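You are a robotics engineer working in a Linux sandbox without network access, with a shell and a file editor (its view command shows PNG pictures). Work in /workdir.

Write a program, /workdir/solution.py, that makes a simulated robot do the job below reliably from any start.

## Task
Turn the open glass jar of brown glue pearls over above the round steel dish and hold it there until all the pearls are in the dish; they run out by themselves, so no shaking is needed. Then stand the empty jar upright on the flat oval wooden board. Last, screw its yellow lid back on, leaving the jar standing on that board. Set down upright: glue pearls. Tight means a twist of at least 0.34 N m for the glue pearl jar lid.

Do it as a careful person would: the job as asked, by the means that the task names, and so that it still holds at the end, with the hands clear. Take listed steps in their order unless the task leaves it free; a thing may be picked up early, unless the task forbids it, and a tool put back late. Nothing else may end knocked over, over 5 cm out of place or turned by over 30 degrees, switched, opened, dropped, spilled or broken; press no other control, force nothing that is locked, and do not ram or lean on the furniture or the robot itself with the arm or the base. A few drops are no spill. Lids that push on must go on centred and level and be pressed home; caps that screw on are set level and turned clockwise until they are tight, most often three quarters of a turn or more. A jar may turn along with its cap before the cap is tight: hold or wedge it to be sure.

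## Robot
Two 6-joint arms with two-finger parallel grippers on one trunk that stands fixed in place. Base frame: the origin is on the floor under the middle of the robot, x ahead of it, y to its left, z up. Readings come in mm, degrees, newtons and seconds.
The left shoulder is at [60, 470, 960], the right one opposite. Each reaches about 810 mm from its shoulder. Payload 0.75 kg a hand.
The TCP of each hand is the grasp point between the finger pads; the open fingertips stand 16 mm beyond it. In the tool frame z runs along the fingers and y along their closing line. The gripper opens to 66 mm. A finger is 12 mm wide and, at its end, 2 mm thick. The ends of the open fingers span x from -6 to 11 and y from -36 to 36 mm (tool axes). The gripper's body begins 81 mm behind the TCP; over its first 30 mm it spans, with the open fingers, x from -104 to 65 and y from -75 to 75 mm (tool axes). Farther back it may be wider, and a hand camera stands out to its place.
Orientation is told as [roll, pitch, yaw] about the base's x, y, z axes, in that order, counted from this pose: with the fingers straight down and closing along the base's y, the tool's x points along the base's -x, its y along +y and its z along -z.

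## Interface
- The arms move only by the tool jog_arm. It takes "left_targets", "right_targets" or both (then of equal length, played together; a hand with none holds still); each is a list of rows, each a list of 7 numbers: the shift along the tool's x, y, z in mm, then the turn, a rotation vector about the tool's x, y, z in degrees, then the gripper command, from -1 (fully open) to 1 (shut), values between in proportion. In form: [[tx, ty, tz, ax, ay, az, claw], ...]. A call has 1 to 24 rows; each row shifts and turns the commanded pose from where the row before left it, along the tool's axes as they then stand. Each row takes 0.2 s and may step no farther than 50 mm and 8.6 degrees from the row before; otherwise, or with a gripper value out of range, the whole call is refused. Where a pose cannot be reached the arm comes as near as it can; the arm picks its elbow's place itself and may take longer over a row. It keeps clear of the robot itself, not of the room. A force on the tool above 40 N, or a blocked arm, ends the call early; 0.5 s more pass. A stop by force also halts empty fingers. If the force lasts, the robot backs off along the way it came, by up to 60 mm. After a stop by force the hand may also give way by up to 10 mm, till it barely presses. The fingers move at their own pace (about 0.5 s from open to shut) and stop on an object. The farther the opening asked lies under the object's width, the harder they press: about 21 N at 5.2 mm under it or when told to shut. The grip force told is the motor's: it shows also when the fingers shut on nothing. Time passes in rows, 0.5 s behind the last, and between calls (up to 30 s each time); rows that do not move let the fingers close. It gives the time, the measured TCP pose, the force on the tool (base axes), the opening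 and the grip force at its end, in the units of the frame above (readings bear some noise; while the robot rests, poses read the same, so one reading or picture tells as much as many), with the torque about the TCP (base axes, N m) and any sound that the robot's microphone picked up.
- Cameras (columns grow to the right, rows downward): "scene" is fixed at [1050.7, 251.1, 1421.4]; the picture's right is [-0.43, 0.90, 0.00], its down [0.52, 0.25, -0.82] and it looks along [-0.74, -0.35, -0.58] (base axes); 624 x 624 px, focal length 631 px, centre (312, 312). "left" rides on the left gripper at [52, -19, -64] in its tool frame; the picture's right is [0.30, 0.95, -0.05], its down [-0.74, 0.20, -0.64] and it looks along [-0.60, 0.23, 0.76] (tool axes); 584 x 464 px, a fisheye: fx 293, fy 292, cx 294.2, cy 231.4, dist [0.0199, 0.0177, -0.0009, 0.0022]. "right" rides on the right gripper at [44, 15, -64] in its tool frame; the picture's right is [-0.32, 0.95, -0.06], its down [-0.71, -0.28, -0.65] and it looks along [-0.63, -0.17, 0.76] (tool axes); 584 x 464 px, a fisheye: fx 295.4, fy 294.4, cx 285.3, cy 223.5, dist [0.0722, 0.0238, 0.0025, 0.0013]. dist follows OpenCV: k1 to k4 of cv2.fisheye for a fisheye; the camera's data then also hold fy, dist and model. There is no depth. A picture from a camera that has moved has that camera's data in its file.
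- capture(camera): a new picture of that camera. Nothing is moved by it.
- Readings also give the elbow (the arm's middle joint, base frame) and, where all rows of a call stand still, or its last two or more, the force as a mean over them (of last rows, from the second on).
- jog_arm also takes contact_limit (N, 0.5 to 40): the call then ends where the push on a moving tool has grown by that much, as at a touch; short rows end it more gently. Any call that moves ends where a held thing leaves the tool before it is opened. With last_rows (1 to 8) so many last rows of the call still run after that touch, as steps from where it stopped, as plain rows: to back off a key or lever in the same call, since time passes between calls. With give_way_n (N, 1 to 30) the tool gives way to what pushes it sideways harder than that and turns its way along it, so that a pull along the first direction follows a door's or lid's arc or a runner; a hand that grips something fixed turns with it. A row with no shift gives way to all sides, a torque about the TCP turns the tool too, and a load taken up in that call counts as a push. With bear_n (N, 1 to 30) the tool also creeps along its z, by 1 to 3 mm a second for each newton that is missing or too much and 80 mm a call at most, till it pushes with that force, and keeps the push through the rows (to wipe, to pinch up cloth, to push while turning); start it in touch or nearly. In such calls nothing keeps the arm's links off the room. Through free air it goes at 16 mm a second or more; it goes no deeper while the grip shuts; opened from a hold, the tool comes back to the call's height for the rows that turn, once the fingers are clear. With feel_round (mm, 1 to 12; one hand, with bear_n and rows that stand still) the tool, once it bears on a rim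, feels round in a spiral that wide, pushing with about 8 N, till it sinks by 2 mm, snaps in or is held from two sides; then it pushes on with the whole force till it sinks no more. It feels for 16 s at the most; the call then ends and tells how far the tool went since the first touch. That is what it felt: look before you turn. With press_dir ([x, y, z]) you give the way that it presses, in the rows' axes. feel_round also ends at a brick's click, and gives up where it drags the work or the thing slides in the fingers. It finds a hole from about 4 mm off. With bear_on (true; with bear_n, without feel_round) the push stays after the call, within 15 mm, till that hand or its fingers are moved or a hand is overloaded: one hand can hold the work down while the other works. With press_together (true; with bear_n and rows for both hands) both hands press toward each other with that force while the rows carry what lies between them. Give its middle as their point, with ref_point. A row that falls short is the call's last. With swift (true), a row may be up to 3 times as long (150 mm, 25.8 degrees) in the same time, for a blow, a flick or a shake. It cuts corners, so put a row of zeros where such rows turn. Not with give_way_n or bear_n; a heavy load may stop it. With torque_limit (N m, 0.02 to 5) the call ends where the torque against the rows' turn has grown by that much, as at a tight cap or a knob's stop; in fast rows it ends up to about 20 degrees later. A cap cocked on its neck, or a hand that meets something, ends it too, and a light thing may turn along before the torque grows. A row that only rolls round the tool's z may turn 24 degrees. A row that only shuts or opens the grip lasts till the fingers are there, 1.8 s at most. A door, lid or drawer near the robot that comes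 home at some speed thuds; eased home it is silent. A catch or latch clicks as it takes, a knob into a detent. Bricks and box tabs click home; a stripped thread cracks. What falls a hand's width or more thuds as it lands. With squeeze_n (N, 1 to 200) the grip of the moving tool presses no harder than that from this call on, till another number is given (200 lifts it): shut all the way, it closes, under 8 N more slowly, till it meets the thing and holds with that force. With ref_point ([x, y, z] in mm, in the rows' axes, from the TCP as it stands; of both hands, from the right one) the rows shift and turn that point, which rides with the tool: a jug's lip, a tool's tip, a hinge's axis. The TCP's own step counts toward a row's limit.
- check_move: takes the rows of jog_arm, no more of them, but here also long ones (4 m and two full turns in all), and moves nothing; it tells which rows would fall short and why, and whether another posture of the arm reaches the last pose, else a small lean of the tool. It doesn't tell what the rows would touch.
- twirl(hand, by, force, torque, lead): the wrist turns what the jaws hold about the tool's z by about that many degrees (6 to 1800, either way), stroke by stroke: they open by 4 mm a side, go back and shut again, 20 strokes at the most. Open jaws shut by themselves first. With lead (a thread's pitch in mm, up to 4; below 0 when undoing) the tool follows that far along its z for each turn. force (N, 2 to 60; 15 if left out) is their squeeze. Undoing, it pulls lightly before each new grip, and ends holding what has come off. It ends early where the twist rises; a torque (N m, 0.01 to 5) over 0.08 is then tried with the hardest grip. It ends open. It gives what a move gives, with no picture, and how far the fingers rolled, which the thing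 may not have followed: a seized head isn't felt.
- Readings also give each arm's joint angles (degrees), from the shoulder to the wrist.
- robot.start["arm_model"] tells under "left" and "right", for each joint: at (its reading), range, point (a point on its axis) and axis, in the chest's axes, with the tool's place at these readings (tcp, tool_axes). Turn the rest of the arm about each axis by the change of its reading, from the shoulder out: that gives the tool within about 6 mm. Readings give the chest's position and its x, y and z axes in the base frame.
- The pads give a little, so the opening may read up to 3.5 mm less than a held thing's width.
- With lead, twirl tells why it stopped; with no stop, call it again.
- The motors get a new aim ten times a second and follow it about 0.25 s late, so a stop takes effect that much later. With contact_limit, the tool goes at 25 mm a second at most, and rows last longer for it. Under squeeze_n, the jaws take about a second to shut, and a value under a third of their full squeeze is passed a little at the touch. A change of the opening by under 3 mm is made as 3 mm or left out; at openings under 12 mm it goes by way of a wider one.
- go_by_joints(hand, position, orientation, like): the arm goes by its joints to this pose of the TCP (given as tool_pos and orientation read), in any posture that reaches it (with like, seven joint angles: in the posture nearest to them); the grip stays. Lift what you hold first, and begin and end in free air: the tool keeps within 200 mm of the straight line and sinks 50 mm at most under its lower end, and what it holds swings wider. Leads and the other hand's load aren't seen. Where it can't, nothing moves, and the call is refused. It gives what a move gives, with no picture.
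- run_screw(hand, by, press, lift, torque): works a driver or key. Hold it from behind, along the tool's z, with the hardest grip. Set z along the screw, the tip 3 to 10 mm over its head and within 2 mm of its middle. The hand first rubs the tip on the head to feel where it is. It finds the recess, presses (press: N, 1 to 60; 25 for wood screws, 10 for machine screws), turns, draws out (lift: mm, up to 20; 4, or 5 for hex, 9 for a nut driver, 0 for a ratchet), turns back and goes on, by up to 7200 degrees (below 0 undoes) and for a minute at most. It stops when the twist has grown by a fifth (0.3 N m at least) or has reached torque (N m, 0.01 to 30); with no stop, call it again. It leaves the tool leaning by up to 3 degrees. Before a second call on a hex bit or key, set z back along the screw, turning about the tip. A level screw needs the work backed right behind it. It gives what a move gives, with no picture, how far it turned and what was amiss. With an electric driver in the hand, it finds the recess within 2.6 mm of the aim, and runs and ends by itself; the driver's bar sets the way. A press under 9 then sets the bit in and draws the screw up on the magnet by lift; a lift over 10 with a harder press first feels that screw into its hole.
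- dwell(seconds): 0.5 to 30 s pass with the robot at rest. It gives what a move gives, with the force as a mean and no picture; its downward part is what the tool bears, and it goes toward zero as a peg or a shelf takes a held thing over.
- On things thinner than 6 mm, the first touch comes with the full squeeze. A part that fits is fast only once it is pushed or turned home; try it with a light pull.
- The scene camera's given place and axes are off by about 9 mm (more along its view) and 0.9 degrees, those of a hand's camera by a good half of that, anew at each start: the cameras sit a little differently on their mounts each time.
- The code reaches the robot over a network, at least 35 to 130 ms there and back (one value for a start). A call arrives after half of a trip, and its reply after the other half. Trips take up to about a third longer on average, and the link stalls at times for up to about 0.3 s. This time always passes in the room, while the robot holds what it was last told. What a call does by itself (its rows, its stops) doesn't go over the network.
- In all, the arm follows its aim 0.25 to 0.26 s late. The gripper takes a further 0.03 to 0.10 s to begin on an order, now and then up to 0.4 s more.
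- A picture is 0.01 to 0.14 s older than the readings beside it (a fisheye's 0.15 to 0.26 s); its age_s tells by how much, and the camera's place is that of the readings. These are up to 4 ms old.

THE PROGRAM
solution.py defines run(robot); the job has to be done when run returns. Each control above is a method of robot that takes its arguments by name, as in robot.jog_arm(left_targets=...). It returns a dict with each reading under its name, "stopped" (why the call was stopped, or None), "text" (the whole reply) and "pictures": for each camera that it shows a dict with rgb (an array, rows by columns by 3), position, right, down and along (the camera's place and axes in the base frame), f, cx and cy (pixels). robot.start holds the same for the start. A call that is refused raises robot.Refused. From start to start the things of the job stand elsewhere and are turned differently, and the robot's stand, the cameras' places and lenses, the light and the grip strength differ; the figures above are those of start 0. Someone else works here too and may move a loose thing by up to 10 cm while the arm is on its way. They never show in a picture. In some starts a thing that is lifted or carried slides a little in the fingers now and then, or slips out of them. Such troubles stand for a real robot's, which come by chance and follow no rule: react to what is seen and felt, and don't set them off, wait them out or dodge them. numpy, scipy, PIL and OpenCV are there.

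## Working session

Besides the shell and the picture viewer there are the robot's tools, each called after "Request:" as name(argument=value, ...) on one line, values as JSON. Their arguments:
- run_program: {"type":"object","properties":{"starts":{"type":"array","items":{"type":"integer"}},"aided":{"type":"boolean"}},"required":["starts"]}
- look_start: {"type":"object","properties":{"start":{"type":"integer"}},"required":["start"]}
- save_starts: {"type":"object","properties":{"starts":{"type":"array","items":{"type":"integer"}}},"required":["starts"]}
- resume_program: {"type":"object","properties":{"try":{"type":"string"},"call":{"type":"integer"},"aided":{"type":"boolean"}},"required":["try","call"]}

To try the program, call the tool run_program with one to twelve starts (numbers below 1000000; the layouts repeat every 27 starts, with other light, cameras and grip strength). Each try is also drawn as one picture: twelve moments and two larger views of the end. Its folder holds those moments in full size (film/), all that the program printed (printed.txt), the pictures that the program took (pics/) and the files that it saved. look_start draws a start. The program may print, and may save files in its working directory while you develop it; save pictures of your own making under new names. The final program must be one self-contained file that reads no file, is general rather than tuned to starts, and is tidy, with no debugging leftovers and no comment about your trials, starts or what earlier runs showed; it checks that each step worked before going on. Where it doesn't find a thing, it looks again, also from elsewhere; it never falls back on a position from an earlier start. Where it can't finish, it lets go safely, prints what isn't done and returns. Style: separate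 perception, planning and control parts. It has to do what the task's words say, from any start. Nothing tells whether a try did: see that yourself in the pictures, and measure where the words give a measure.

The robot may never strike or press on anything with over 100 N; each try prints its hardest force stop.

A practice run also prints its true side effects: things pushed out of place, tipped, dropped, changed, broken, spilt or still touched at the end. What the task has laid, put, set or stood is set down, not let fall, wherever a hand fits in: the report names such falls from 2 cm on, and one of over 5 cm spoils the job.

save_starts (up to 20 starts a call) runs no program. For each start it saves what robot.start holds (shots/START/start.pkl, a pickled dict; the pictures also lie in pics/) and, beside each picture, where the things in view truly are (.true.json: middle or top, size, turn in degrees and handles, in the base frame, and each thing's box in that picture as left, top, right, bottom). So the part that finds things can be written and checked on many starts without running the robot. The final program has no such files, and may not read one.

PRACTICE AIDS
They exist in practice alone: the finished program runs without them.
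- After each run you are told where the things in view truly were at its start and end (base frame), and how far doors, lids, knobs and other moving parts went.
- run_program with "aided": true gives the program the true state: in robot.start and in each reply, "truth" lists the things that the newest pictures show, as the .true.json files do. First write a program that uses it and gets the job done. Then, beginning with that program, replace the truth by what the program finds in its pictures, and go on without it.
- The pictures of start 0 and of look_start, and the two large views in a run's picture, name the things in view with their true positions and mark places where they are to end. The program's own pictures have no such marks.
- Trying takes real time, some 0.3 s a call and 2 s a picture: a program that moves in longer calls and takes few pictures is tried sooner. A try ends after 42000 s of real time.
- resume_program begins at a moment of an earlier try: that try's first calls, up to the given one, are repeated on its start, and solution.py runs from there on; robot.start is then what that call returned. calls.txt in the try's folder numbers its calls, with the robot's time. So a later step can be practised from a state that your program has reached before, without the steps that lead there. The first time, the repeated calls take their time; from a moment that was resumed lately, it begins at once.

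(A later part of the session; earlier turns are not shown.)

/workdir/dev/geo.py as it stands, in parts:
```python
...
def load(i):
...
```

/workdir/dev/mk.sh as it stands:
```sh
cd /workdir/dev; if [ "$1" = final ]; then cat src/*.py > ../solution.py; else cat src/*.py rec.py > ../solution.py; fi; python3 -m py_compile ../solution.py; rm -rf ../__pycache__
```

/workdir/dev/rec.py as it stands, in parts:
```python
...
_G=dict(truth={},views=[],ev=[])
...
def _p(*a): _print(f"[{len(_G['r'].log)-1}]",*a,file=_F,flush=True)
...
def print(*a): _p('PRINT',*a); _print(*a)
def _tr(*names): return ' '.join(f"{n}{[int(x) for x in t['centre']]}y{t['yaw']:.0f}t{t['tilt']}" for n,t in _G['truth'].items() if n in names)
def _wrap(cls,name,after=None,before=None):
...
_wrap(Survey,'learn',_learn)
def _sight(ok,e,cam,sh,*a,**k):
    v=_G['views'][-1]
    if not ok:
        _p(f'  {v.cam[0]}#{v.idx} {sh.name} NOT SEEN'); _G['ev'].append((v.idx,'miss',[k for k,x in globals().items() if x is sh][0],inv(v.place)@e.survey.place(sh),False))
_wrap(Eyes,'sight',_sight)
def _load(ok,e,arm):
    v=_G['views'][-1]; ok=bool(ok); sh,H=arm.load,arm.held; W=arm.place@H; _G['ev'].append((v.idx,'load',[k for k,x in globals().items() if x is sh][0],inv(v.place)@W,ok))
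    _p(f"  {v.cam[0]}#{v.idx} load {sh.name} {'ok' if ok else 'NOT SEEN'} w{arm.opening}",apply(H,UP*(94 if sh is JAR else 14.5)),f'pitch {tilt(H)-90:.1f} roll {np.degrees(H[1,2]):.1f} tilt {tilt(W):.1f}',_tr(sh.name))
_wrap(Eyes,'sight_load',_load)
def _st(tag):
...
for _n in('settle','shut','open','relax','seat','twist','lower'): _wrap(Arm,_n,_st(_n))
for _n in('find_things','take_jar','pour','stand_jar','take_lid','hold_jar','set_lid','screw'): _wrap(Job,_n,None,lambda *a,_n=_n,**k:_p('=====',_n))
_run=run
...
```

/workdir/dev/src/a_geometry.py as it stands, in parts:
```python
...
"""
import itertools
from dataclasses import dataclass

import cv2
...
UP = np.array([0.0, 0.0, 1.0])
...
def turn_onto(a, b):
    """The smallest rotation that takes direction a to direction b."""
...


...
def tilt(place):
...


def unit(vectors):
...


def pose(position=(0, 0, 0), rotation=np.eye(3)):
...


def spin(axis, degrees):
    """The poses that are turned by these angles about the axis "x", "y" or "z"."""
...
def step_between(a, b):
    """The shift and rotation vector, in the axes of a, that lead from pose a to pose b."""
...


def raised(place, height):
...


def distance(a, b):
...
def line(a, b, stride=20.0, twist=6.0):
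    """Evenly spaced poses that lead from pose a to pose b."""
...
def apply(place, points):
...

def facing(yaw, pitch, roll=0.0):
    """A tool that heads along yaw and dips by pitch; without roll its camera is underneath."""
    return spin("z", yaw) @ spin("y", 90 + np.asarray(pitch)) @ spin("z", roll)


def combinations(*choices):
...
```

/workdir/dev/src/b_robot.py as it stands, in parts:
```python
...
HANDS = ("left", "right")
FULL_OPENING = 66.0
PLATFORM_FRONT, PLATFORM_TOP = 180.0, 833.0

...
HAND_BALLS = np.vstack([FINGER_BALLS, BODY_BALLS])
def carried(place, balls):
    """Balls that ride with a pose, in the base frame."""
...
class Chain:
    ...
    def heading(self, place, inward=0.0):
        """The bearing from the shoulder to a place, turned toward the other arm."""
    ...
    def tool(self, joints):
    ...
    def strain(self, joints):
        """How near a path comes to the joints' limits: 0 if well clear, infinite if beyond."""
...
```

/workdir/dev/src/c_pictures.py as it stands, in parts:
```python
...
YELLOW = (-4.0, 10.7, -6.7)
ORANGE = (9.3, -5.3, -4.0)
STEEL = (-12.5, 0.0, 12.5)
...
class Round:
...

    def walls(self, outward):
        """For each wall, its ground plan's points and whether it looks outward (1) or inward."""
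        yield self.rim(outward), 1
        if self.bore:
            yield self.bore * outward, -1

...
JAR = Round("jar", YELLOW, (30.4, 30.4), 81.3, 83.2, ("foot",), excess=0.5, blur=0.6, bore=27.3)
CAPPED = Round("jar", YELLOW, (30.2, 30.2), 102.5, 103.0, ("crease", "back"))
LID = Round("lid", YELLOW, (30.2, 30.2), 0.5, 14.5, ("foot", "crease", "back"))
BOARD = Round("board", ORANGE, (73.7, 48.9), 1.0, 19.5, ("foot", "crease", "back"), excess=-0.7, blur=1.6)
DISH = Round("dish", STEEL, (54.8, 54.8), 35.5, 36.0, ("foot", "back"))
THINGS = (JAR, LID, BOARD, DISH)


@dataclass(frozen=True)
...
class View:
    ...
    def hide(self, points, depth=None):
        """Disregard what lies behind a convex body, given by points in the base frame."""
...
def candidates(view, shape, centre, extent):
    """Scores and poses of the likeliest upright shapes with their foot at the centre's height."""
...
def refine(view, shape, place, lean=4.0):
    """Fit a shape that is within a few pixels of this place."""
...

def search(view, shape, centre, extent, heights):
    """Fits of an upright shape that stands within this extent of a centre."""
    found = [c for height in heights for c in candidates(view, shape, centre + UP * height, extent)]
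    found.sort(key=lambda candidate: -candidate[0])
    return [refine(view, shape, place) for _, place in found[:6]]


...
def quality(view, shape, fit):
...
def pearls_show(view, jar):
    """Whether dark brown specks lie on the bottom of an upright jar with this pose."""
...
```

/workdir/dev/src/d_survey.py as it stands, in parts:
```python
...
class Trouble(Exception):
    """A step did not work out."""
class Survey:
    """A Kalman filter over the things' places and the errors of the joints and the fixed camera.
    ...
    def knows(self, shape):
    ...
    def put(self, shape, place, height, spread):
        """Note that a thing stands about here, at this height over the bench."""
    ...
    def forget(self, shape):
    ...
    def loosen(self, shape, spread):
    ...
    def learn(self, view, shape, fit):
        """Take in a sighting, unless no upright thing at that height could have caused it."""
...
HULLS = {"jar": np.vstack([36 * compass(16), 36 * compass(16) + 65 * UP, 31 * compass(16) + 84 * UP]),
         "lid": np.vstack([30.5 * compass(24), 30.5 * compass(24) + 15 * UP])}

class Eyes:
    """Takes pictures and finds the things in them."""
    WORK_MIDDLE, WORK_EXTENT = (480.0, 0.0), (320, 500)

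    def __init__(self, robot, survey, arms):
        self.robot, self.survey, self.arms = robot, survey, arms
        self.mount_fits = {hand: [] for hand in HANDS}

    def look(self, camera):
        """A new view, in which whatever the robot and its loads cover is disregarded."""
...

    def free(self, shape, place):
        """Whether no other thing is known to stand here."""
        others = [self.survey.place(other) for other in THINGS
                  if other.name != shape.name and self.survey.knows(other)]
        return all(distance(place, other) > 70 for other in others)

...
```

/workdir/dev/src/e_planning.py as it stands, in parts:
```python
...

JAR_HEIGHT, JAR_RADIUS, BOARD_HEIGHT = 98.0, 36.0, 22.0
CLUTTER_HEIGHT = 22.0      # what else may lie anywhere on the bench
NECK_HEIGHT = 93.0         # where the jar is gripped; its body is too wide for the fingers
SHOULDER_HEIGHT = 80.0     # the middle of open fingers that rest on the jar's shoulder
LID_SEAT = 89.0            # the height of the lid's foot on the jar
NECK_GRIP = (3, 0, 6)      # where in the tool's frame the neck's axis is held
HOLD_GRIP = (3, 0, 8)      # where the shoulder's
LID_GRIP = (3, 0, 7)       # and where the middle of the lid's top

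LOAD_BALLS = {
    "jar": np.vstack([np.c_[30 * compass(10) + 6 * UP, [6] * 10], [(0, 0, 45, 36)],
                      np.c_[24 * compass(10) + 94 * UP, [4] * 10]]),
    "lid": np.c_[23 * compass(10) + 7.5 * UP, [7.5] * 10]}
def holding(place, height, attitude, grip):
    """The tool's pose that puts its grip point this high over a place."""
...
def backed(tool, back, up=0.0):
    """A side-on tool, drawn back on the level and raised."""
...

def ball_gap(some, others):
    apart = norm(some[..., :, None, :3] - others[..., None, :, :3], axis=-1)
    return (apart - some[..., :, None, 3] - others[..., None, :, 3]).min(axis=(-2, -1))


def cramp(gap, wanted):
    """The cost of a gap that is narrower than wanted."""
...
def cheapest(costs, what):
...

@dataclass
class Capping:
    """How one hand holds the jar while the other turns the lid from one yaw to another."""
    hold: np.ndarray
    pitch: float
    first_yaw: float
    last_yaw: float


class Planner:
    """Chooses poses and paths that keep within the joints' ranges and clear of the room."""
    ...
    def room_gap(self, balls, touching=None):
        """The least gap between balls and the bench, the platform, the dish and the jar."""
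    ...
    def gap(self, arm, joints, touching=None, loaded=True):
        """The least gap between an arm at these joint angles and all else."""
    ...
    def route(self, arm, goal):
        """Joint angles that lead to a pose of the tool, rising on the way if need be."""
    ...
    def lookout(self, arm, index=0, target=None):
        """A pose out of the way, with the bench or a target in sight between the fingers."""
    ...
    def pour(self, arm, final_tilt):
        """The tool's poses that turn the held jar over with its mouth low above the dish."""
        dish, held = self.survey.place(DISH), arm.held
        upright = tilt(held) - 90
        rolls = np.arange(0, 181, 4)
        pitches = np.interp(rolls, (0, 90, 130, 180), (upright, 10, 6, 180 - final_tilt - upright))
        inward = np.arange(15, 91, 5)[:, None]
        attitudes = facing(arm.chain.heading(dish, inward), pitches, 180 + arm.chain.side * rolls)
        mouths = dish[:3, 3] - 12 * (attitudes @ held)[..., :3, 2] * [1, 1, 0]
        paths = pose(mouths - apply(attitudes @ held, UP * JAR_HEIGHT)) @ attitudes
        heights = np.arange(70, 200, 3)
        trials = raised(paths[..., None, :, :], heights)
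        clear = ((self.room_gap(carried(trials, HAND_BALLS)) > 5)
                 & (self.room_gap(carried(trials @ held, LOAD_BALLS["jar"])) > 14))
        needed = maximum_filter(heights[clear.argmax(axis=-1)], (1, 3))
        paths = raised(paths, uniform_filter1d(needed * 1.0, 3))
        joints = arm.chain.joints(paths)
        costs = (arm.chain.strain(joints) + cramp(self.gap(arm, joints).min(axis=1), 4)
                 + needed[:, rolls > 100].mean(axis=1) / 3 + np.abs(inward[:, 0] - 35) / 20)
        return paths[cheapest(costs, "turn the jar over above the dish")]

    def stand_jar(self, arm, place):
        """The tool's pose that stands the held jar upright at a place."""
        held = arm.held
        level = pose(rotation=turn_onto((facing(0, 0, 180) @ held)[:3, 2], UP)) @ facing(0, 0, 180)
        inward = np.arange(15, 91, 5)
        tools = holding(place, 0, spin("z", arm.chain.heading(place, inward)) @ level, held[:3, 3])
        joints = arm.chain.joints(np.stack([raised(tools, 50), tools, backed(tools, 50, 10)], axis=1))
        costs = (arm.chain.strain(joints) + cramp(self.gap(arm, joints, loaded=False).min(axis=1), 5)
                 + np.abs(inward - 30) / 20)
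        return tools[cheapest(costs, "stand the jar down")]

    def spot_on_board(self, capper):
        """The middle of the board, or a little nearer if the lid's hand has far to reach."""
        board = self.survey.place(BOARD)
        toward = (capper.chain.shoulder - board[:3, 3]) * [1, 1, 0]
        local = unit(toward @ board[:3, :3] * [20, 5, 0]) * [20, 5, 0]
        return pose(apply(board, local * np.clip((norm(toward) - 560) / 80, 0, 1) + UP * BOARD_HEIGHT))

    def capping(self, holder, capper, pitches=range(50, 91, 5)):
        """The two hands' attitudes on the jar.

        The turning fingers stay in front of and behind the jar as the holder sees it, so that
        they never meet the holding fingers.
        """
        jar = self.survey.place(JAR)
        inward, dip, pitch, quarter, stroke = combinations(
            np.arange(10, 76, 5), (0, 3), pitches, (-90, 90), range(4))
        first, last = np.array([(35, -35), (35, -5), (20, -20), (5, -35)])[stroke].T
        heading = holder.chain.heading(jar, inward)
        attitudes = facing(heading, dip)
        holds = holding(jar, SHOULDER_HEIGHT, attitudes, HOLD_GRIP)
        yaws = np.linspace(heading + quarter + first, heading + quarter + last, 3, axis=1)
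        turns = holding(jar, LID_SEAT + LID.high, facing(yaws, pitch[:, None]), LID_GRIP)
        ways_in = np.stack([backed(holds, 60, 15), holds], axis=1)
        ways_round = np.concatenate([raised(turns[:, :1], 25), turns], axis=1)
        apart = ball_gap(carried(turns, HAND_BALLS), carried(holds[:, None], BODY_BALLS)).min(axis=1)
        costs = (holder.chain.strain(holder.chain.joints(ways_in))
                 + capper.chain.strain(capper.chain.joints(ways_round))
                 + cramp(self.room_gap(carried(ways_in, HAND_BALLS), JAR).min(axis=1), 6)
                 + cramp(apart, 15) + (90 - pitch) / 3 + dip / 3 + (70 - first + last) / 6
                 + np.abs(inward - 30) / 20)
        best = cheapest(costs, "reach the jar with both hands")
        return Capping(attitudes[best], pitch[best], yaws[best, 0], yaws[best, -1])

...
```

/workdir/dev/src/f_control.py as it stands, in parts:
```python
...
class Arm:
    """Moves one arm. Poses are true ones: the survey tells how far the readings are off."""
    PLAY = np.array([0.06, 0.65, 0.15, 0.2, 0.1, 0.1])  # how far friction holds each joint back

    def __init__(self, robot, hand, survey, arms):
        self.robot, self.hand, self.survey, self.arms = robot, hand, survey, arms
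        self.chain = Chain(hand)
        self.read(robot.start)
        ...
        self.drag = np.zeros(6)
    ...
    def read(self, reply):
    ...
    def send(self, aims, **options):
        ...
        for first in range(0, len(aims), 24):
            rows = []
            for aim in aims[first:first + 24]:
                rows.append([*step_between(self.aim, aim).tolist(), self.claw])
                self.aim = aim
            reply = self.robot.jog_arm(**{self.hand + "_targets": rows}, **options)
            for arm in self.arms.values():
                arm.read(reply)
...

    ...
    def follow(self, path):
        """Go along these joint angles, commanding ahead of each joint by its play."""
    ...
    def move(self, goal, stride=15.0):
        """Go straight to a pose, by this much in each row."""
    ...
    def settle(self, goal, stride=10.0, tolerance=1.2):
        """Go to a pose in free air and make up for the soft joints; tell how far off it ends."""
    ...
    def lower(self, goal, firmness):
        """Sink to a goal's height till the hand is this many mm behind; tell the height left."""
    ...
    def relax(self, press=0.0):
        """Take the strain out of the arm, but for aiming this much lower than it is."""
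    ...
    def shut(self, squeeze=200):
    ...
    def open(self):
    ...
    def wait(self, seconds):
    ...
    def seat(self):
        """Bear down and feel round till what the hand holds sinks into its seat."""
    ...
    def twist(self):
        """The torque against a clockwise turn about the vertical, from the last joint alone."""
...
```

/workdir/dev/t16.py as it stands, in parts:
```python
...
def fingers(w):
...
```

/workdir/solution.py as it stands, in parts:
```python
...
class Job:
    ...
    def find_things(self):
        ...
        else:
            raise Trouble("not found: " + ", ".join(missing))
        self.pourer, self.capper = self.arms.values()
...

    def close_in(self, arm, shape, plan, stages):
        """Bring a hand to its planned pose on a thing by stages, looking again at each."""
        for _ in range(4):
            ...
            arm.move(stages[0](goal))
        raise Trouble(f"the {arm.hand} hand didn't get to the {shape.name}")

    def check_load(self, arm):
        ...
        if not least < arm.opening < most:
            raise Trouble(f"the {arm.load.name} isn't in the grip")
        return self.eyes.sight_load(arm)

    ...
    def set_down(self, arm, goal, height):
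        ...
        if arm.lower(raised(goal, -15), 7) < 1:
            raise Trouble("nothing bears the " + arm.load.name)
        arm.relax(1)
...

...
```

```bash
cd /workdir/dev; cp -r src src_v1; python3 - <<'E'
import re
def sub(f,a,b):
    s=open(f).read(); assert s.count(a)==1,(f,a,s.count(a)); open(f,'w').write(s.replace(a,b))
sub('src/a_geometry.py','from dataclasses import dataclass','from dataclasses import dataclass, replace')
sub('src/a_geometry.py','\n\n\n\ndef facing','\n\n\ndef facing')
c='src/c_pictures.py'
sub(c,'ORANGE = (','AMBER = (1.5, 2.0, -3.5)\nORANGE = (')
sub(c,'CAPPED = Round','JAR_FROM_BELOW = replace(JAR, colour=AMBER)  # lit by the wood beneath\nCAPPED = Round')
d='src/d_survey.py'
s=open(d).read(); i=s.index('    def free(self, shape, place):')
s=s[:i]+'''    def footing(self, shape, place):
        """How high over the bench a thing stands if it is here; None if the place is taken."""
        survey = self.survey
        if shape.name in HULLS and survey.knows(BOARD) and BOARD.covers(inv(survey.place(BOARD)) @ place):
            height, beside = BOARD_HEIGHT, (JAR, LID)
        else:
            height, beside = 0.0, THINGS
        taken = any(other.name != shape.name and survey.knows(other)
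                    and distance(place, survey.place(other)) < 70 for other in beside)
        return None if taken else height

    def discover(self, views, shape, centre=WORK_MIDDLE, extent=WORK_EXTENT):
        """Search the bench for a thing, at a free place that several views agree on."""
        survey, sightings = self.survey, []
        areas = [(np.r_[centre, survey.bench], extent)]
        if shape.name in HULLS and survey.knows(BOARD):
            areas.append((survey.place(BOARD)[:3, 3] + UP * BOARD_HEIGHT, (70, 70)))
        for view, area in itertools.product(views, areas):
            view.place = view.place_for(survey.state)
            for fit in search(view, shape, *area):
                place, merit = view.place @ fit.seen, quality(view, shape, fit)
                if merit > 0.5 and self.footing(shape, place) is not None:
                    sightings.append(Sighting(merit ** 2 * fit.in_view, place, view, fit))
        sightings.sort(key=lambda sighting: sighting.merit)
        groups = [{s.view: s for s in sightings if distance(s.place, seed.place) < 50}.values()
                  for seed in sightings]
        for group in sorted(groups, key=lambda group: -sum(s.merit for s in group)):
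            group, trial = sorted(group, key=lambda sighting: -sighting.merit), deepcopy(survey)
            trial.put(shape, group[0].place, self.footing(shape, group[0].place), 100)
            if sum(trial.learn(s.view, shape, s.fit) for s in group) >= 2:
                vars(survey).update(vars(trial))
                return True
        return False

    def confirm(self, view, shape):
        """Tell whether a view shows a standing thing about where it is believed to be."""
        view.place, place = view.place_for(self.survey.state), self.survey.place(shape)
        for arm in self.arms.values():
            if arm.load:
                view.hide(apply(arm.place @ arm.held, HULLS[arm.load.name]))
        if shape is JAR and view.place[2, 3] < place[2, 3] + JAR.low:
            shape = JAR_FROM_BELOW
        fit = track(view, shape, place)
        return fit.support > 0.7 and self.survey.learn(view, shape, fit)

    def see(self, shape, *cameras):
        """Look for a thing with these cameras, then with the others, then round about."""
        views = [self.look(camera) for camera in cameras]
        if any([self.confirm(view, shape) for view in views]):
            return True
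        for camera in CAMERAS:
            if camera not in cameras:
                views.append(self.look(camera))
                if self.confirm(views[-1], shape):
                    return True
        return self.discover(views, shape, self.survey.place(shape)[:2, 3], (130, 130))

    def see_load(self, arm):
        """Look how a thing lies in a hand; give the view if it was found."""
        view = self.look(arm.hand)
        fit = track(view, arm.load, arm.place @ arm.held, lean=8)
        fit = refine(view, arm.load, view.place @ fit.seen, lean=8)
        if fit.support < 0.6:
            return None
        arm.held = inv(arm.place) @ view.place @ fit.seen
        return view


'''
s=s.replace('''class Eyes:''','''@dataclass
class Sighting:
    merit: float
    place: np.ndarray
    view: View
    fit: Fit


class Eyes:''')
open(d,'w').write(s)
sub('src/a_geometry.py','import itertools\n','import itertools\nfrom copy import deepcopy\n')
sub('src/b_robot.py','FULL_OPENING = 66.0\n','CAMERAS = ("scene", *HANDS)\n')
sub(c,'''    def walls(self''','''    def covers(self, place, margin=0.0):
        """Whether a place, given in the thing's frame, is this far inside its ground plan."""
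        return norm(place[:2, 3] / np.subtract(self.radii, margin)) < 1

    def walls(self''')
sub(c,'THINGS = (JAR, LID, BOARD, DISH)\n','THINGS = (JAR, LID, BOARD, DISH)\nJAR_HEIGHT, JAR_RADIUS, BOARD_HEIGHT = 98.0, 36.0, 22.0\n')
sub('src/e_planning.py','JAR_HEIGHT, JAR_RADIUS, BOARD_HEIGHT = 98.0, 36.0, 22.0\n','')
sub(c,'''def search(view, shape, centre, extent, heights):
    """Fits of an upright shape that stands within this extent of a centre."""
    found = [c for height in heights for c in candidates(view, shape, centre + UP * height, extent)]
''','''def search(view, shape, centre, extent):
    """Fits of an upright shape that stands within this extent of a centre."""
    step = 0.035 * (view.place[2, 3] - centre[2] - shape.high) * UP
    found = [c for foot in (centre - step, centre, centre + step)
             for c in candidates(view, shape, foot, extent)]
''')
sub(c,'found[:6]','found[:8]')
e='src/e_planning.py'
sub(e,'LID_GRIP = (3, 0, 7) ','LID_GRIP = (3, 0, 4) ')
sub(e,'''        clear = ((self.room_gap(carried(trials, HAND_BALLS)) > 5)
                 & (self.room_gap(carried(trials @ held, LOAD_BALLS["jar"])) > 14))''','''        margins = np.interp(rolls, (0, 90), (28, 16))[:, None]
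        clear = ((self.room_gap(carried(trials, HAND_BALLS)) > 8)
                 & (self.room_gap(carried(trials @ held, LOAD_BALLS["jar"])) > margins))''')
sub(e,'''        ways_round = np.concatenate([raised(turns[:, :1], 25), turns], axis=1)''','''        ways_round = np.concatenate([peeping(turns[:, :1]), turns], axis=1)''')
sub(e,'''def ball_gap(''','''def peeping(tool):
    """From a pose that holds the lid on the jar, one from which the ring shows past the lid."""
    lean = 180 - tilt(tool)[..., None]
    back = np.interp(lean, (0, 20), (20, 0)) * unit(tool[..., :3, 0] * [1, 1, 0])
    return pose(np.interp(lean, (0, 40), (45, 30)) * UP - back) @ tool


def ball_gap(''')
sub('src/f_control.py','[0.06, 0.65, 0.15, 0.2, 0.1, 0.1]','[0.17, 1.05, 0.4, 0.15, 0.2, 0.15]')
E
cat > src/g_task.py <<'E'
# ======================================================================================
# The job
# ======================================================================================

GRIP_WIDTHS = {"jar": (50.0, 58.0), "lid": (56.5, 62.5)}
HOLD_WIDTH = 62.0    # at a smaller opening the holding fingers touch the lid
MOST_SLIDE = 4.0     # a thing that hangs this much too low in the fingers is gripped anew
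POURING_TILT = 163.0
TIGHT = 0.6          # N m as read: the twist asked for, the joint's friction and a margin


class Job:
    """Does the steps of the job, each time the first whose result doesn't hold yet."""

    def __init__(self, robot):
        self.survey, self.arms = Survey(), {}
        for hand in HANDS:
            self.arms[hand] = Arm(robot, hand, self.survey, self.arms)
        self.eyes = Eyes(robot, self.survey, self.arms)
        self.planner = Planner(self.survey, self.arms)
        self.pourer, self.capper = self.arms.values()  # the pourer later holds the jar
        self.capping = None
        self.origins = {}
        self.regrips_left = {"jar": 2, "lid": 3}
        self.pours = 0
        self.emptied = self.jar_held = self.lid_on = self.tight = self.checked = False

    def missing(self):
        in_hand = [arm.load for arm in self.arms.values()]
        shapes = (CAPPED, BOARD) if self.lid_on else THINGS
        return [shape for shape in shapes if not self.survey.knows(shape) and shape not in in_hand]

    def jar_on_board(self):
        survey = self.survey
        return (survey.knows(JAR) and survey.knows(BOARD)
                and BOARD.covers(inv(survey.place(BOARD)) @ survey.place(JAR), 28))

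    def next_step(self):
        if self.missing():
            return self.find_things
        if not self.emptied:
            return self.pour if self.pourer.load else self.take_jar
        if not self.lid_on and not self.jar_on_board():
            return self.stand_jar if self.pourer.load else self.take_jar
        if self.tight:
            return None if self.checked else self.check_result
        if not self.jar_held:
            return self.hold_jar
        if not self.lid_on:
            return self.set_lid if self.capper.load else self.take_lid
        return self.screw

    def undone(self):
        results = {"pearls in the dish": self.emptied,
                   "jar on the board": self.emptied and self.jar_on_board(),
                   "lid screwed tight": self.tight, "last check": self.checked}
        return [name for name, done in results.items() if not done]

    # Moves that several steps share

    def travel(self, arm, goal):
        arm.follow(self.planner.route(arm, goal))

    def require(self, shape, *cameras):
        if not self.eyes.see(shape, *cameras):
            self.survey.forget(shape)
            raise Trouble(f"the {shape.name} isn't seen where it was")

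    def close_in(self, arm, shape, plan, stages):
        """Bring a hand to its planned pose on a thing by stages, looking again at each."""
        for _ in range(4):
            planned_for, goal = self.survey.place(shape), plan()
            self.travel(arm, stages[0](goal))
            self.require(shape, arm.hand)
            for stage in (*stages[1:], np.array, np.array):
                shift = (self.survey.place(shape) - planned_for)[:3, 3]
                if norm(shift) > 20:
                    break
                arm.settle(stage(pose(shift) @ goal), tolerance=1.2 if stage is np.array else 2.5)
                seen = self.eyes.see(shape, arm.hand)
                shift = (self.survey.place(shape) - planned_for)[:3, 3]
                if seen and distance(arm.place, pose(shift) @ goal) < 1.8:
                    return
            else:
                if distance(arm.place, pose(shift) @ goal) < 4:
                    return
            arm.move(stages[0](goal))
        raise Trouble(f"the {arm.hand} hand didn't get to the {shape.name}")

    def bring_over(self, arm, shape, plan):
        """Carry a load to its planned pose above a thing, till that is seen to be still there."""
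        self.require(shape, "scene")
        for _ in range(4):
            planned_for = self.survey.place(shape)
            self.travel(arm, plan())
            self.check_load(arm)
            self.require(shape, *CAMERAS)
            if distance(planned_for, self.survey.place(shape)) < 15:
                return
        raise Trouble(f"the {shape.name} doesn't stay in place")

    def in_grip(self, arm, shape):
        least, most = GRIP_WIDTHS[shape.name]
        return least < arm.opening < most

    def check_load(self, arm):
        if not self.in_grip(arm, arm.load):
            raise Trouble(f"the {arm.load.name} isn't in the grip")
        return self.eyes.see_load(arm)

    def pick_up(self, arm, shape):
        arm.shut()
        origin = self.origins[shape.name] = self.survey.place(shape)
        arm.load, arm.held = shape, inv(arm.place) @ origin
        self.survey.forget(shape)
        self.check_load(arm)
        arm.move(raised(arm.place, 45), 8)
        self.check_load(arm)
        self.renew_poor_grip(arm)

    def renew_poor_grip(self, arm):
        """Put a load back to be taken anew if it has slid far; tell whether it had."""
        name = arm.load.name
        grip, height = (NECK_GRIP, NECK_HEIGHT) if arm.load is JAR else (LID_GRIP, LID.high)
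        if apply(inv(arm.held), grip)[2] - height < MOST_SLIDE or not self.regrips_left[name]:
            return False
        print(f"The {name} has slid in the fingers; gripping it anew.")
        self.regrips_left[name] -= 1
        self.put_back(arm)
        return True

    def put_back(self, arm):
        origin = self.origins[arm.load.name]
        self.travel(arm, raised(self.planner.stand(arm, origin), 35))
        self.set_down(arm, origin)

    def set_down(self, arm, place):
        """Lower a load onto a place till it is borne, let go and draw back."""
        shape = arm.load
        arm.settle(raised(self.planner.stand(arm, place), 12), tolerance=2)
        self.check_load(arm)
        goal = self.planner.stand(arm, place)
        arm.move(raised(goal, 3), 4)
        if arm.lower(raised(goal, -15), 7) < 1:
            raise Trouble("nothing bears the " + shape.name)
        arm.relax(1)
        self.survey.put(shape, arm.place @ arm.held, self.eyes.footing(shape, place) or 0, 5)
        self.let_go(arm)
        self.require(shape, arm.hand)

    def let_go(self, arm):
        """Open a hand and draw it off whatever is between its fingers."""
        arm.open()
        if tilt(arm.place) > 135:
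            arm.move(raised(arm.place, 40), 8)
        else:
            arm.move(backed(arm.place, 60, 10), 8)

    def release_jar(self):
        self.jar_held = False
        self.pourer.relax()
        self.let_go(self.pourer)

    def free_arms(self):
        return [arm for arm in (self.capper, self.pourer)
                if not arm.load and not (arm is self.pourer and self.jar_held)]

    def recover(self):
        """After a trouble, get the hands that don't hold anything well out of the way."""
        if self.pourer.opening < HOLD_WIDTH:
            self.jar_held = False
        for arm in (self.capper, self.pourer):
            if arm.load and self.in_grip(arm, arm.load):
                arm.move(raised(arm.place, 20), 8)
            elif arm.load or arm in self.free_arms():
                self.let_go(arm)
        for arm in self.free_arms():
            self.travel(arm, self.planner.lookout(arm))

    # The steps

    def find_things(self):
        views = [self.eyes.look(hand) for hand in HANDS]
        for index in range(4):
            for arm in self.free_arms():
                self.travel(arm, self.planner.lookout(arm, index))
            views += [self.eyes.look(camera) for camera in CAMERAS]
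            if all([self.eyes.discover(views, shape) for shape in self.missing()]):
                break
        else:
            raise Trouble("not found: " + ", ".join(shape.name for shape in self.missing()))
        if not self.origins:
            dish_left = self.survey.place(DISH)[1, 3] > self.survey.place(LID)[1, 3]
            self.pourer, self.capper = map(self.arms.get, HANDS if dish_left else HANDS[::-1])

    def take_jar(self):
        arm = self.pourer
        if self.jar_held:
            self.release_jar()
        self.travel(self.capper, self.planner.lookout(self.capper, target=self.survey.place(BOARD)))
        self.close_in(arm, JAR, lambda: self.planner.take_jar(arm),
                      [lambda grip: backed(grip, 70, 90), lambda grip: backed(grip, 40, 10)])
        self.pick_up(arm, JAR)

    def pour(self):
        arm = self.pourer
        self.bring_over(arm, DISH, lambda: self.planner.pour(arm, POURING_TILT)[0])
        if self.renew_poor_grip(arm):
            return
        path = self.planner.pour(arm, POURING_TILT)
        arm.settle(path[0], tolerance=3)
        arm.follow(arm.chain.joints(path[:18]))
        self.check_load(arm)
        arm.settle(path[17], tolerance=3)
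        slow = [p for a, b in zip(path[17:], path[18:]) for p in line(a, b, 20, 2.4)]
        arm.follow(arm.chain.joints(np.array(slow)))
        arm.wait(6)
        self.check_load(arm)
        arm.follow(arm.chain.joints(raised(path[::-1], 15)))
        self.emptied, self.pours = True, self.pours + 1
        self.check_load(arm)

    def stand_jar(self):
        arm = self.pourer

        def spot():
            return self.planner.spot_on_board(self.capper)

        self.bring_over(arm, BOARD, lambda: raised(self.planner.stand(arm, spot()), 35))
        view = self.check_load(arm)
        if view and pearls_show(view, arm.place @ arm.held) and self.pours < 3:
            self.emptied = False
            raise Trouble("pearls are left in the jar")
        self.set_down(arm, spot())

    def hold_pose(self, above):
        return holding(self.survey.place(JAR), SHOULDER_HEIGHT + above, self.capping.hold, HOLD_GRIP)

    def hold_jar(self):
        def plan():
            self.capping = self.planner.capping(self.pourer, self.capper)
            return self.hold_pose(8)

        self.close_in(self.pourer, CAPPED if self.lid_on else JAR, plan,
                      [lambda hold: backed(hold, 70, 5), lambda hold: backed(hold, 35, 2)])
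        self.clamp()

    def clamp(self):
        """Rest the open fingers on the jar's shoulder, below the lid's seat, and shut them."""
        arm = self.pourer
        for firmness in (10, 14, 18):
            arm.lower(self.hold_pose(-3), firmness)
            arm.shut(15)
            if arm.opening >= HOLD_WIDTH:
                self.jar_held = True
                return
            arm.open()
            arm.relax()
            arm.settle(self.hold_pose(8))
        self.jar_held = False
        raise Trouble("the jar isn't held by its shoulder")

    def take_lid(self):
        arm = self.capper
        self.close_in(arm, LID, lambda: self.planner.take_lid(arm, self.capping.pitch),
                      [lambda grip: raised(grip, 100), lambda grip: raised(grip, 25)])
        self.pick_up(arm, LID)

    def set_lid(self):
        arm = self.capper

        def goal(height):
            attitude = levelled(facing(self.capping.first_yaw, self.capping.pitch), arm.held)
            return holding(self.survey.place(JAR), height, attitude, arm.held[:3, 3])

        self.bring_over(arm, JAR, lambda: peeping(goal(LID_SEAT)))
        arm.settle(goal(JAR_HEIGHT + 8), tolerance=2)
        self.check_load(arm)
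        if self.renew_poor_grip(arm):
            return
        arm.settle(goal(JAR_HEIGHT + 3), 4, 0.8)
        if arm.lower(goal(LID_SEAT - 3), 7) > 5:
            arm.seat()
        self.check_load(arm)
        lid = inv(self.survey.place(JAR)) @ arm.place @ arm.held
        print("seated", lid[:3, 3], tilt(lid))
        if lid[2, 3] > LID_SEAT + 5 or tilt(lid) > 6:
            raise Trouble("the lid doesn't sit on the jar's neck")
        arm.load, self.lid_on = None, True

    def turning_pose(self, yaws):
        return holding(self.survey.place(JAR), CAPPED.high, facing(yaws, self.capping.pitch), LID_GRIP)

    def stroke(self):
        """Turn the gripped lid clockwise till it is tight or the stroke ends; tell how far."""
        arm, axis = self.capper, pose(self.survey.place(JAR)[:3, 3])
        if not self.in_grip(arm, LID):
            raise Trouble("the lid isn't in the grip")
        for turned in np.arange(10, self.capping.first_yaw - self.capping.last_yaw + 1, 10):
            arm.follow(arm.chain.joints(axis @ spin("z", [-5, -10]) @ inv(axis) @ arm.place))
            if arm.twist() > TIGHT:
                return turned, self.pourer.opening >= HOLD_WIDTH
        return turned, False

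    def screw(self):
        arm, first_yaw = self.capper, self.capping.first_yaw
        if not self.in_grip(arm, LID):
            self.close_in(arm, CAPPED, lambda: self.turning_pose(first_yaw), [peeping])
            arm.shut()
        times_tight = 0
        for _ in range(20):
            turned, tight = self.stroke()
            times_tight = times_tight + 1 if tight else 0
            arm.open()
            if times_tight == 2:
                self.tight = True
                return
            if self.pourer.opening < HOLD_WIDTH:
                self.pourer.open()
                self.pourer.relax()
                self.clamp()
            arm.follow(arm.chain.joints(self.turning_pose(np.linspace(first_yaw - turned, first_yaw, 12))))
            self.survey.loosen(JAR, 2)
            self.eyes.see(CAPPED, arm.hand)
            arm.settle(self.turning_pose(first_yaw), tolerance=1.5)
            arm.shut()
        raise Trouble("the lid doesn't get tight")

    def check_result(self):
        if self.jar_held:
            self.let_go(self.capper)
            self.release_jar()
        for arm in self.free_arms():
            self.travel(arm, self.planner.lookout(arm, target=self.survey.place(JAR)))
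        self.survey.loosen(JAR, 3)
        self.require(CAPPED, *CAMERAS)
        self.checked = True

    def give_up(self):
        """The moves that leave the hands empty and clear."""
        for arm in (self.capper, self.pourer):
            if arm.load and self.in_grip(arm, arm.load):
                yield lambda: self.put_back(arm)
        if self.jar_held:
            yield self.release_jar
        yield self.recover


def attempt(action):
    """Run an action; tell whether it went without trouble."""
    try:
        action()
        return True
    except Trouble as trouble:
        print("Trouble:", trouble)
        return False


def run(robot):
    job, troubles = Job(robot), 0
    while job.next_step() and troubles < 8:
        if not attempt(job.next_step()):
            troubles += 1
            attempt(job.recover)
    if job.undone():
        for action in job.give_up():
            attempt(action)
        print("Not done:", ", ".join(job.undone()))
E
python3 - <<'E'
def sub(f,a,b):
    s=open(f).read(); assert s.count(a)==1,(f,a,s.count(a)); open(f,'w').write(s.replace(a,b))
e='/workdir/dev/src/e_planning.py'
s=open(e).read(); i=s.index('    def stand_jar('); j=s.index('    def spot_on_board')
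s=s[:i]+'''    def stand(self, arm, place):
        """The tool's pose that stands its load upright at a place."""
        level = levelled(facing(0, 0, 180) if arm.load is JAR else facing(0, 90), arm.held)
        inward = np.arange(15, 91, 5) if arm.load is JAR else np.arange(-60, 61, 10)
        tools = holding(place, 0, spin("z", arm.chain.heading(place, inward)) @ level, arm.held[:3, 3])
        joints = arm.chain.joints(np.stack([raised(tools, 50), tools, drawn_off(tools)], axis=1))
        turning = Rotation.from_matrix((inv(arm.place) @ tools)[:, :3, :3]).magnitude()
        costs = (arm.chain.strain(joints) + np.degrees(turning) / 10
                 + cramp(self.gap(arm, joints[:, 0 if arm.load is LID else 1], loaded=False), 5))
        return tools[cheapest(costs, "set the " + arm.load.name + " down")]

'''+s[j:]
open(e,'w').write(s)
sub(e,'def peeping(','''def drawn_off(tool):
    """A tool drawn off what is between its fingers: upward if it is steep, else backward."""
    return np.where(tilt(tool)[..., None, None] > 135, raised(tool, 40), backed(tool, 60, 10))


def levelled(attitude, held):
    """The attitude near this one in which a held thing is upright."""
    return pose(rotation=turn_onto((attitude @ held)[:3, 2], UP)) @ attitude


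def peeping(''')
g='/workdir/dev/src/g_task.py'
sub(g,'''        if tilt(arm.place) > 135:
            arm.move(raised(arm.place, 40), 8)
        else:
            arm.move(backed(arm.place, 60, 10), 8)
''','''        arm.move(drawn_off(arm.place), 8)
''')
f='/workdir/dev/src/f_control.py'
sub(f,'''            rows = []
            for aim in aims[first:first + 24]:
                rows.append([*step_between(self.aim, aim).tolist(), self.claw])
                self.aim = aim
            reply = self.robot.jog_arm(**{self.hand + "_targets": rows}, **options)
''','''            poses = [self.aim, *aims[first:first + 24]]
            rows = [[*step_between(a, b).tolist(), self.claw] for a, b in zip(poses, poses[1:])]
            try:
                reply = self.robot.jog_arm(**{self.hand + "_targets": rows}, **options)
            except self.robot.Refused as refusal:
                raise Trouble(str(refusal)) from refusal
            self.aim = poses[-1]
''')
r='/workdir/dev/rec.py'
s=open(r).read(); i=s.index('def _sight('); j=s.index('def _load(')
s=s[:i]+'''def _track(f,v,sh,*a,**k): _G['fit']=(f,sh)
_wrap_g=track
def track(*a,**k):
    f=_wrap_g(*a,**k); _track(f,*a); return f
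def _sight(ok,e,v,sh):
    f,sh=_G['fit']
    if not ok:
        _p(f'  {v.cam[0]}#{v.idx} {sh.name} NOT SEEN v{f.in_view:.2f} s{f.support:.2f}'); _G['ev'].append((v.idx,'miss',[k for k,x in globals().items() if x is sh][0],inv(v.place)@e.survey.place(sh),False))
_wrap(Eyes,'confirm',_sight)
_wrap(Eyes,'discover',lambda ok,e,v,sh,*a:_p('discover',sh.name,ok,len(a),_tr(sh.name)))
_wrap(Planner,'capping',lambda c,*a,**k:_p('capping pitch',c.pitch,'stroke',round(c.first_yaw-c.last_yaw)))
'''+s[j:]
s=s.replace("'sight_load'","'see_load'").replace("'set_lid','screw')","'set_lid','screw','recover','put_back','check_result')").replace("w{arm.opening}\",","w{arm.opening} slid{apply(inv(H),NECK_GRIP if sh is JAR else LID_GRIP)[2]-(NECK_HEIGHT if sh is JAR else 14.5):.1f}\",")
open(r,'w').write(s)
E
sh mk.sh
```

```text
(no output)
```

Request:
run_program(starts=[0,5,7,14], aided=true)

```text
start 0: the program ran to its end; ended at 731 s after 565 calls; force stops 0; side effects: none; picture: runs/021_start0/film.png
truly, at the start (base frame, mm): glue pearl jar middle [410.0, -47.0, 853.0], turned -23.0 degrees; screw dish middle [639.0, -199.0, 822.0], turned 100.0 degrees; oval beech plaque middle [561.0, 28.0, 815.0], turned 80.0 degrees; glue pearl jar lid middle [525.0, 217.0, 811.0], turned -51.0 degrees
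truly, at the end (base frame, mm): glue pearl jar middle [620.0, 152.0, 853.0], turned -27.0 degrees; screw dish middle [639.0, -199.0, 822.0], turned 100.0 degrees; oval beech plaque middle [562.0, 32.0, 815.0], turned 75.0 degrees; glue pearl jar lid middle [620.0, 152.0, 898.0], turned 52.0 degrees
Trouble: pearls are left in the jar
Trouble: stopped in row 8 (right hand): the held thing left the tool; the commanded pose is now the measured one
Trouble: pearls are left in the jar
seated [-0.4 -1.1 89.5] 1.2835216048295992
Trouble: the lid isn't in the grip
Trouble: the jar isn't seen where it was
Trouble: no way found to reach the jar with both hands
Trouble: no way found to reach the jar with both hands
Trouble: no way found to reach the jar with both hands
Not done: jar on the board, lid screwed tight, last check

start 5: the program ran to its end; ended at 459 s after 323 calls; force stops 0; side effects: none; picture: runs/021_start5/film.png
truly, at the start (base frame, mm): glue pearl jar middle [324.0, -60.0, 839.0], turned 17.0 degrees; screw dish middle [382.0, -206.0, 808.0], turned -169.0 degrees; oval beech plaque middle [356.0, 83.0, 801.0], turned 18.0 degrees; glue pearl jar lid middle [449.0, 259.0, 798.0], turned -4.0 degrees; turner wax stick middle [517.0, -30.0, 800.0], turned 111.0 degrees
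truly, at the end (base frame, mm): glue pearl jar middle [362.0, 62.0, 861.0], turned -14.0 degrees; screw dish middle [382.0, -206.0, 808.0], turned -169.0 degrees; oval beech plaque middle [358.0, 83.0, 801.0], turned 18.0 degrees; glue pearl jar lid middle [362.0, 62.0, 906.0], turned 82.0 degrees; crepe rubber cleaning stick middle [587.0, 325.0, 808.0], turned 88.0 degrees; turner wax stick middle [517.0, -30.0, 800.0], turned 111.0 degrees
seated [-5.5  0.5 89.5] 6.314681081568331
Trouble: the lid doesn't sit on the jar's neck
seated [-0.4 -1.4 94.3] 12.122825972600612
Trouble: the lid doesn't sit on the jar's neck
seated [ 0.7 -0.2 93.2] 9.144748589180416
Trouble: the lid doesn't sit on the jar's neck
seated [ 1.7 -2.3 94.8] 8.639694948239226
Trouble: the lid doesn't sit on the jar's neck
seated [-2.1  2.8 93.6] 2.6849195103885153
Not done: jar on the board

start 7: the program ran to its end; ended at 264 s after 202 calls; force stops 0; side effects: none; picture: runs/021_start7/film.png
truly, at the start (base frame, mm): glue pearl jar middle [459.0, 80.0, 840.0], turned 87.0 degrees; screw dish middle [369.0, 245.0, 809.0], turned -12.0 degrees; oval beech plaque middle [506.0, -81.0, 802.0], turned -75.0 degrees; turner wax stick middle [344.0, 59.0, 801.0], turned -135.0 degrees; crepe rubber cleaning stick middle [416.0, -237.0, 808.0], turned -132.0 degrees; glue pearl jar lid middle [532.0, -264.0, 798.0], turned -168.0 degrees
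truly, at the end (base frame, mm): glue pearl jar middle [505.0, -89.0, 862.0], turned 86.0 degrees; screw dish middle [369.0, 245.0, 809.0], turned -12.0 degrees; oval beech plaque middle [506.0, -81.0, 802.0], turned -75.0 degrees; crepe rubber cleaning stick middle [416.0, -237.0, 808.0], turned -132.0 degrees; glue pearl jar lid middle [505.0, -89.0, 907.0], turned -60.0 degrees; turner wax stick middle [344.0, 59.0, 801.0], turned -135.0 degrees
seated [ 0.2 -0.1 89. ] 0.8532318032402872

start 14: the program ran to its end; ended at 321 s after 242 calls; force stops 0; side effects: none; picture: runs/021_start14/film.png
truly, at the start (base frame, mm): glue pearl jar middle [351.0, -5.0, 842.0], turned -173.0 degrees; screw dish middle [638.0, -186.0, 811.0], turned -119.0 degrees; oval beech plaque middle [444.0, 90.0, 804.0], turned 86.0 degrees; glue pearl jar lid middle [422.0, 228.0, 801.0], turned -17.0 degrees
truly, at the end (base frame, mm): glue pearl jar middle [450.0, 90.0, 864.0], turned -178.0 degrees; screw dish middle [638.0, -186.0, 811.0], turned -119.0 degrees; oval beech plaque middle [444.0, 91.0, 804.0], turned 86.0 degrees; glue pearl jar lid middle [450.0, 90.0, 909.0], turned -61.0 degrees; crepe rubber cleaning stick middle [614.0, 310.0, 811.0], turned 96.0 degrees
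Trouble: stopped in row 8 (right hand): the held thing left the tool; the commanded pose is now the measured one
seated [ 0.7  0.5 87.7] 5.135010328966938
```

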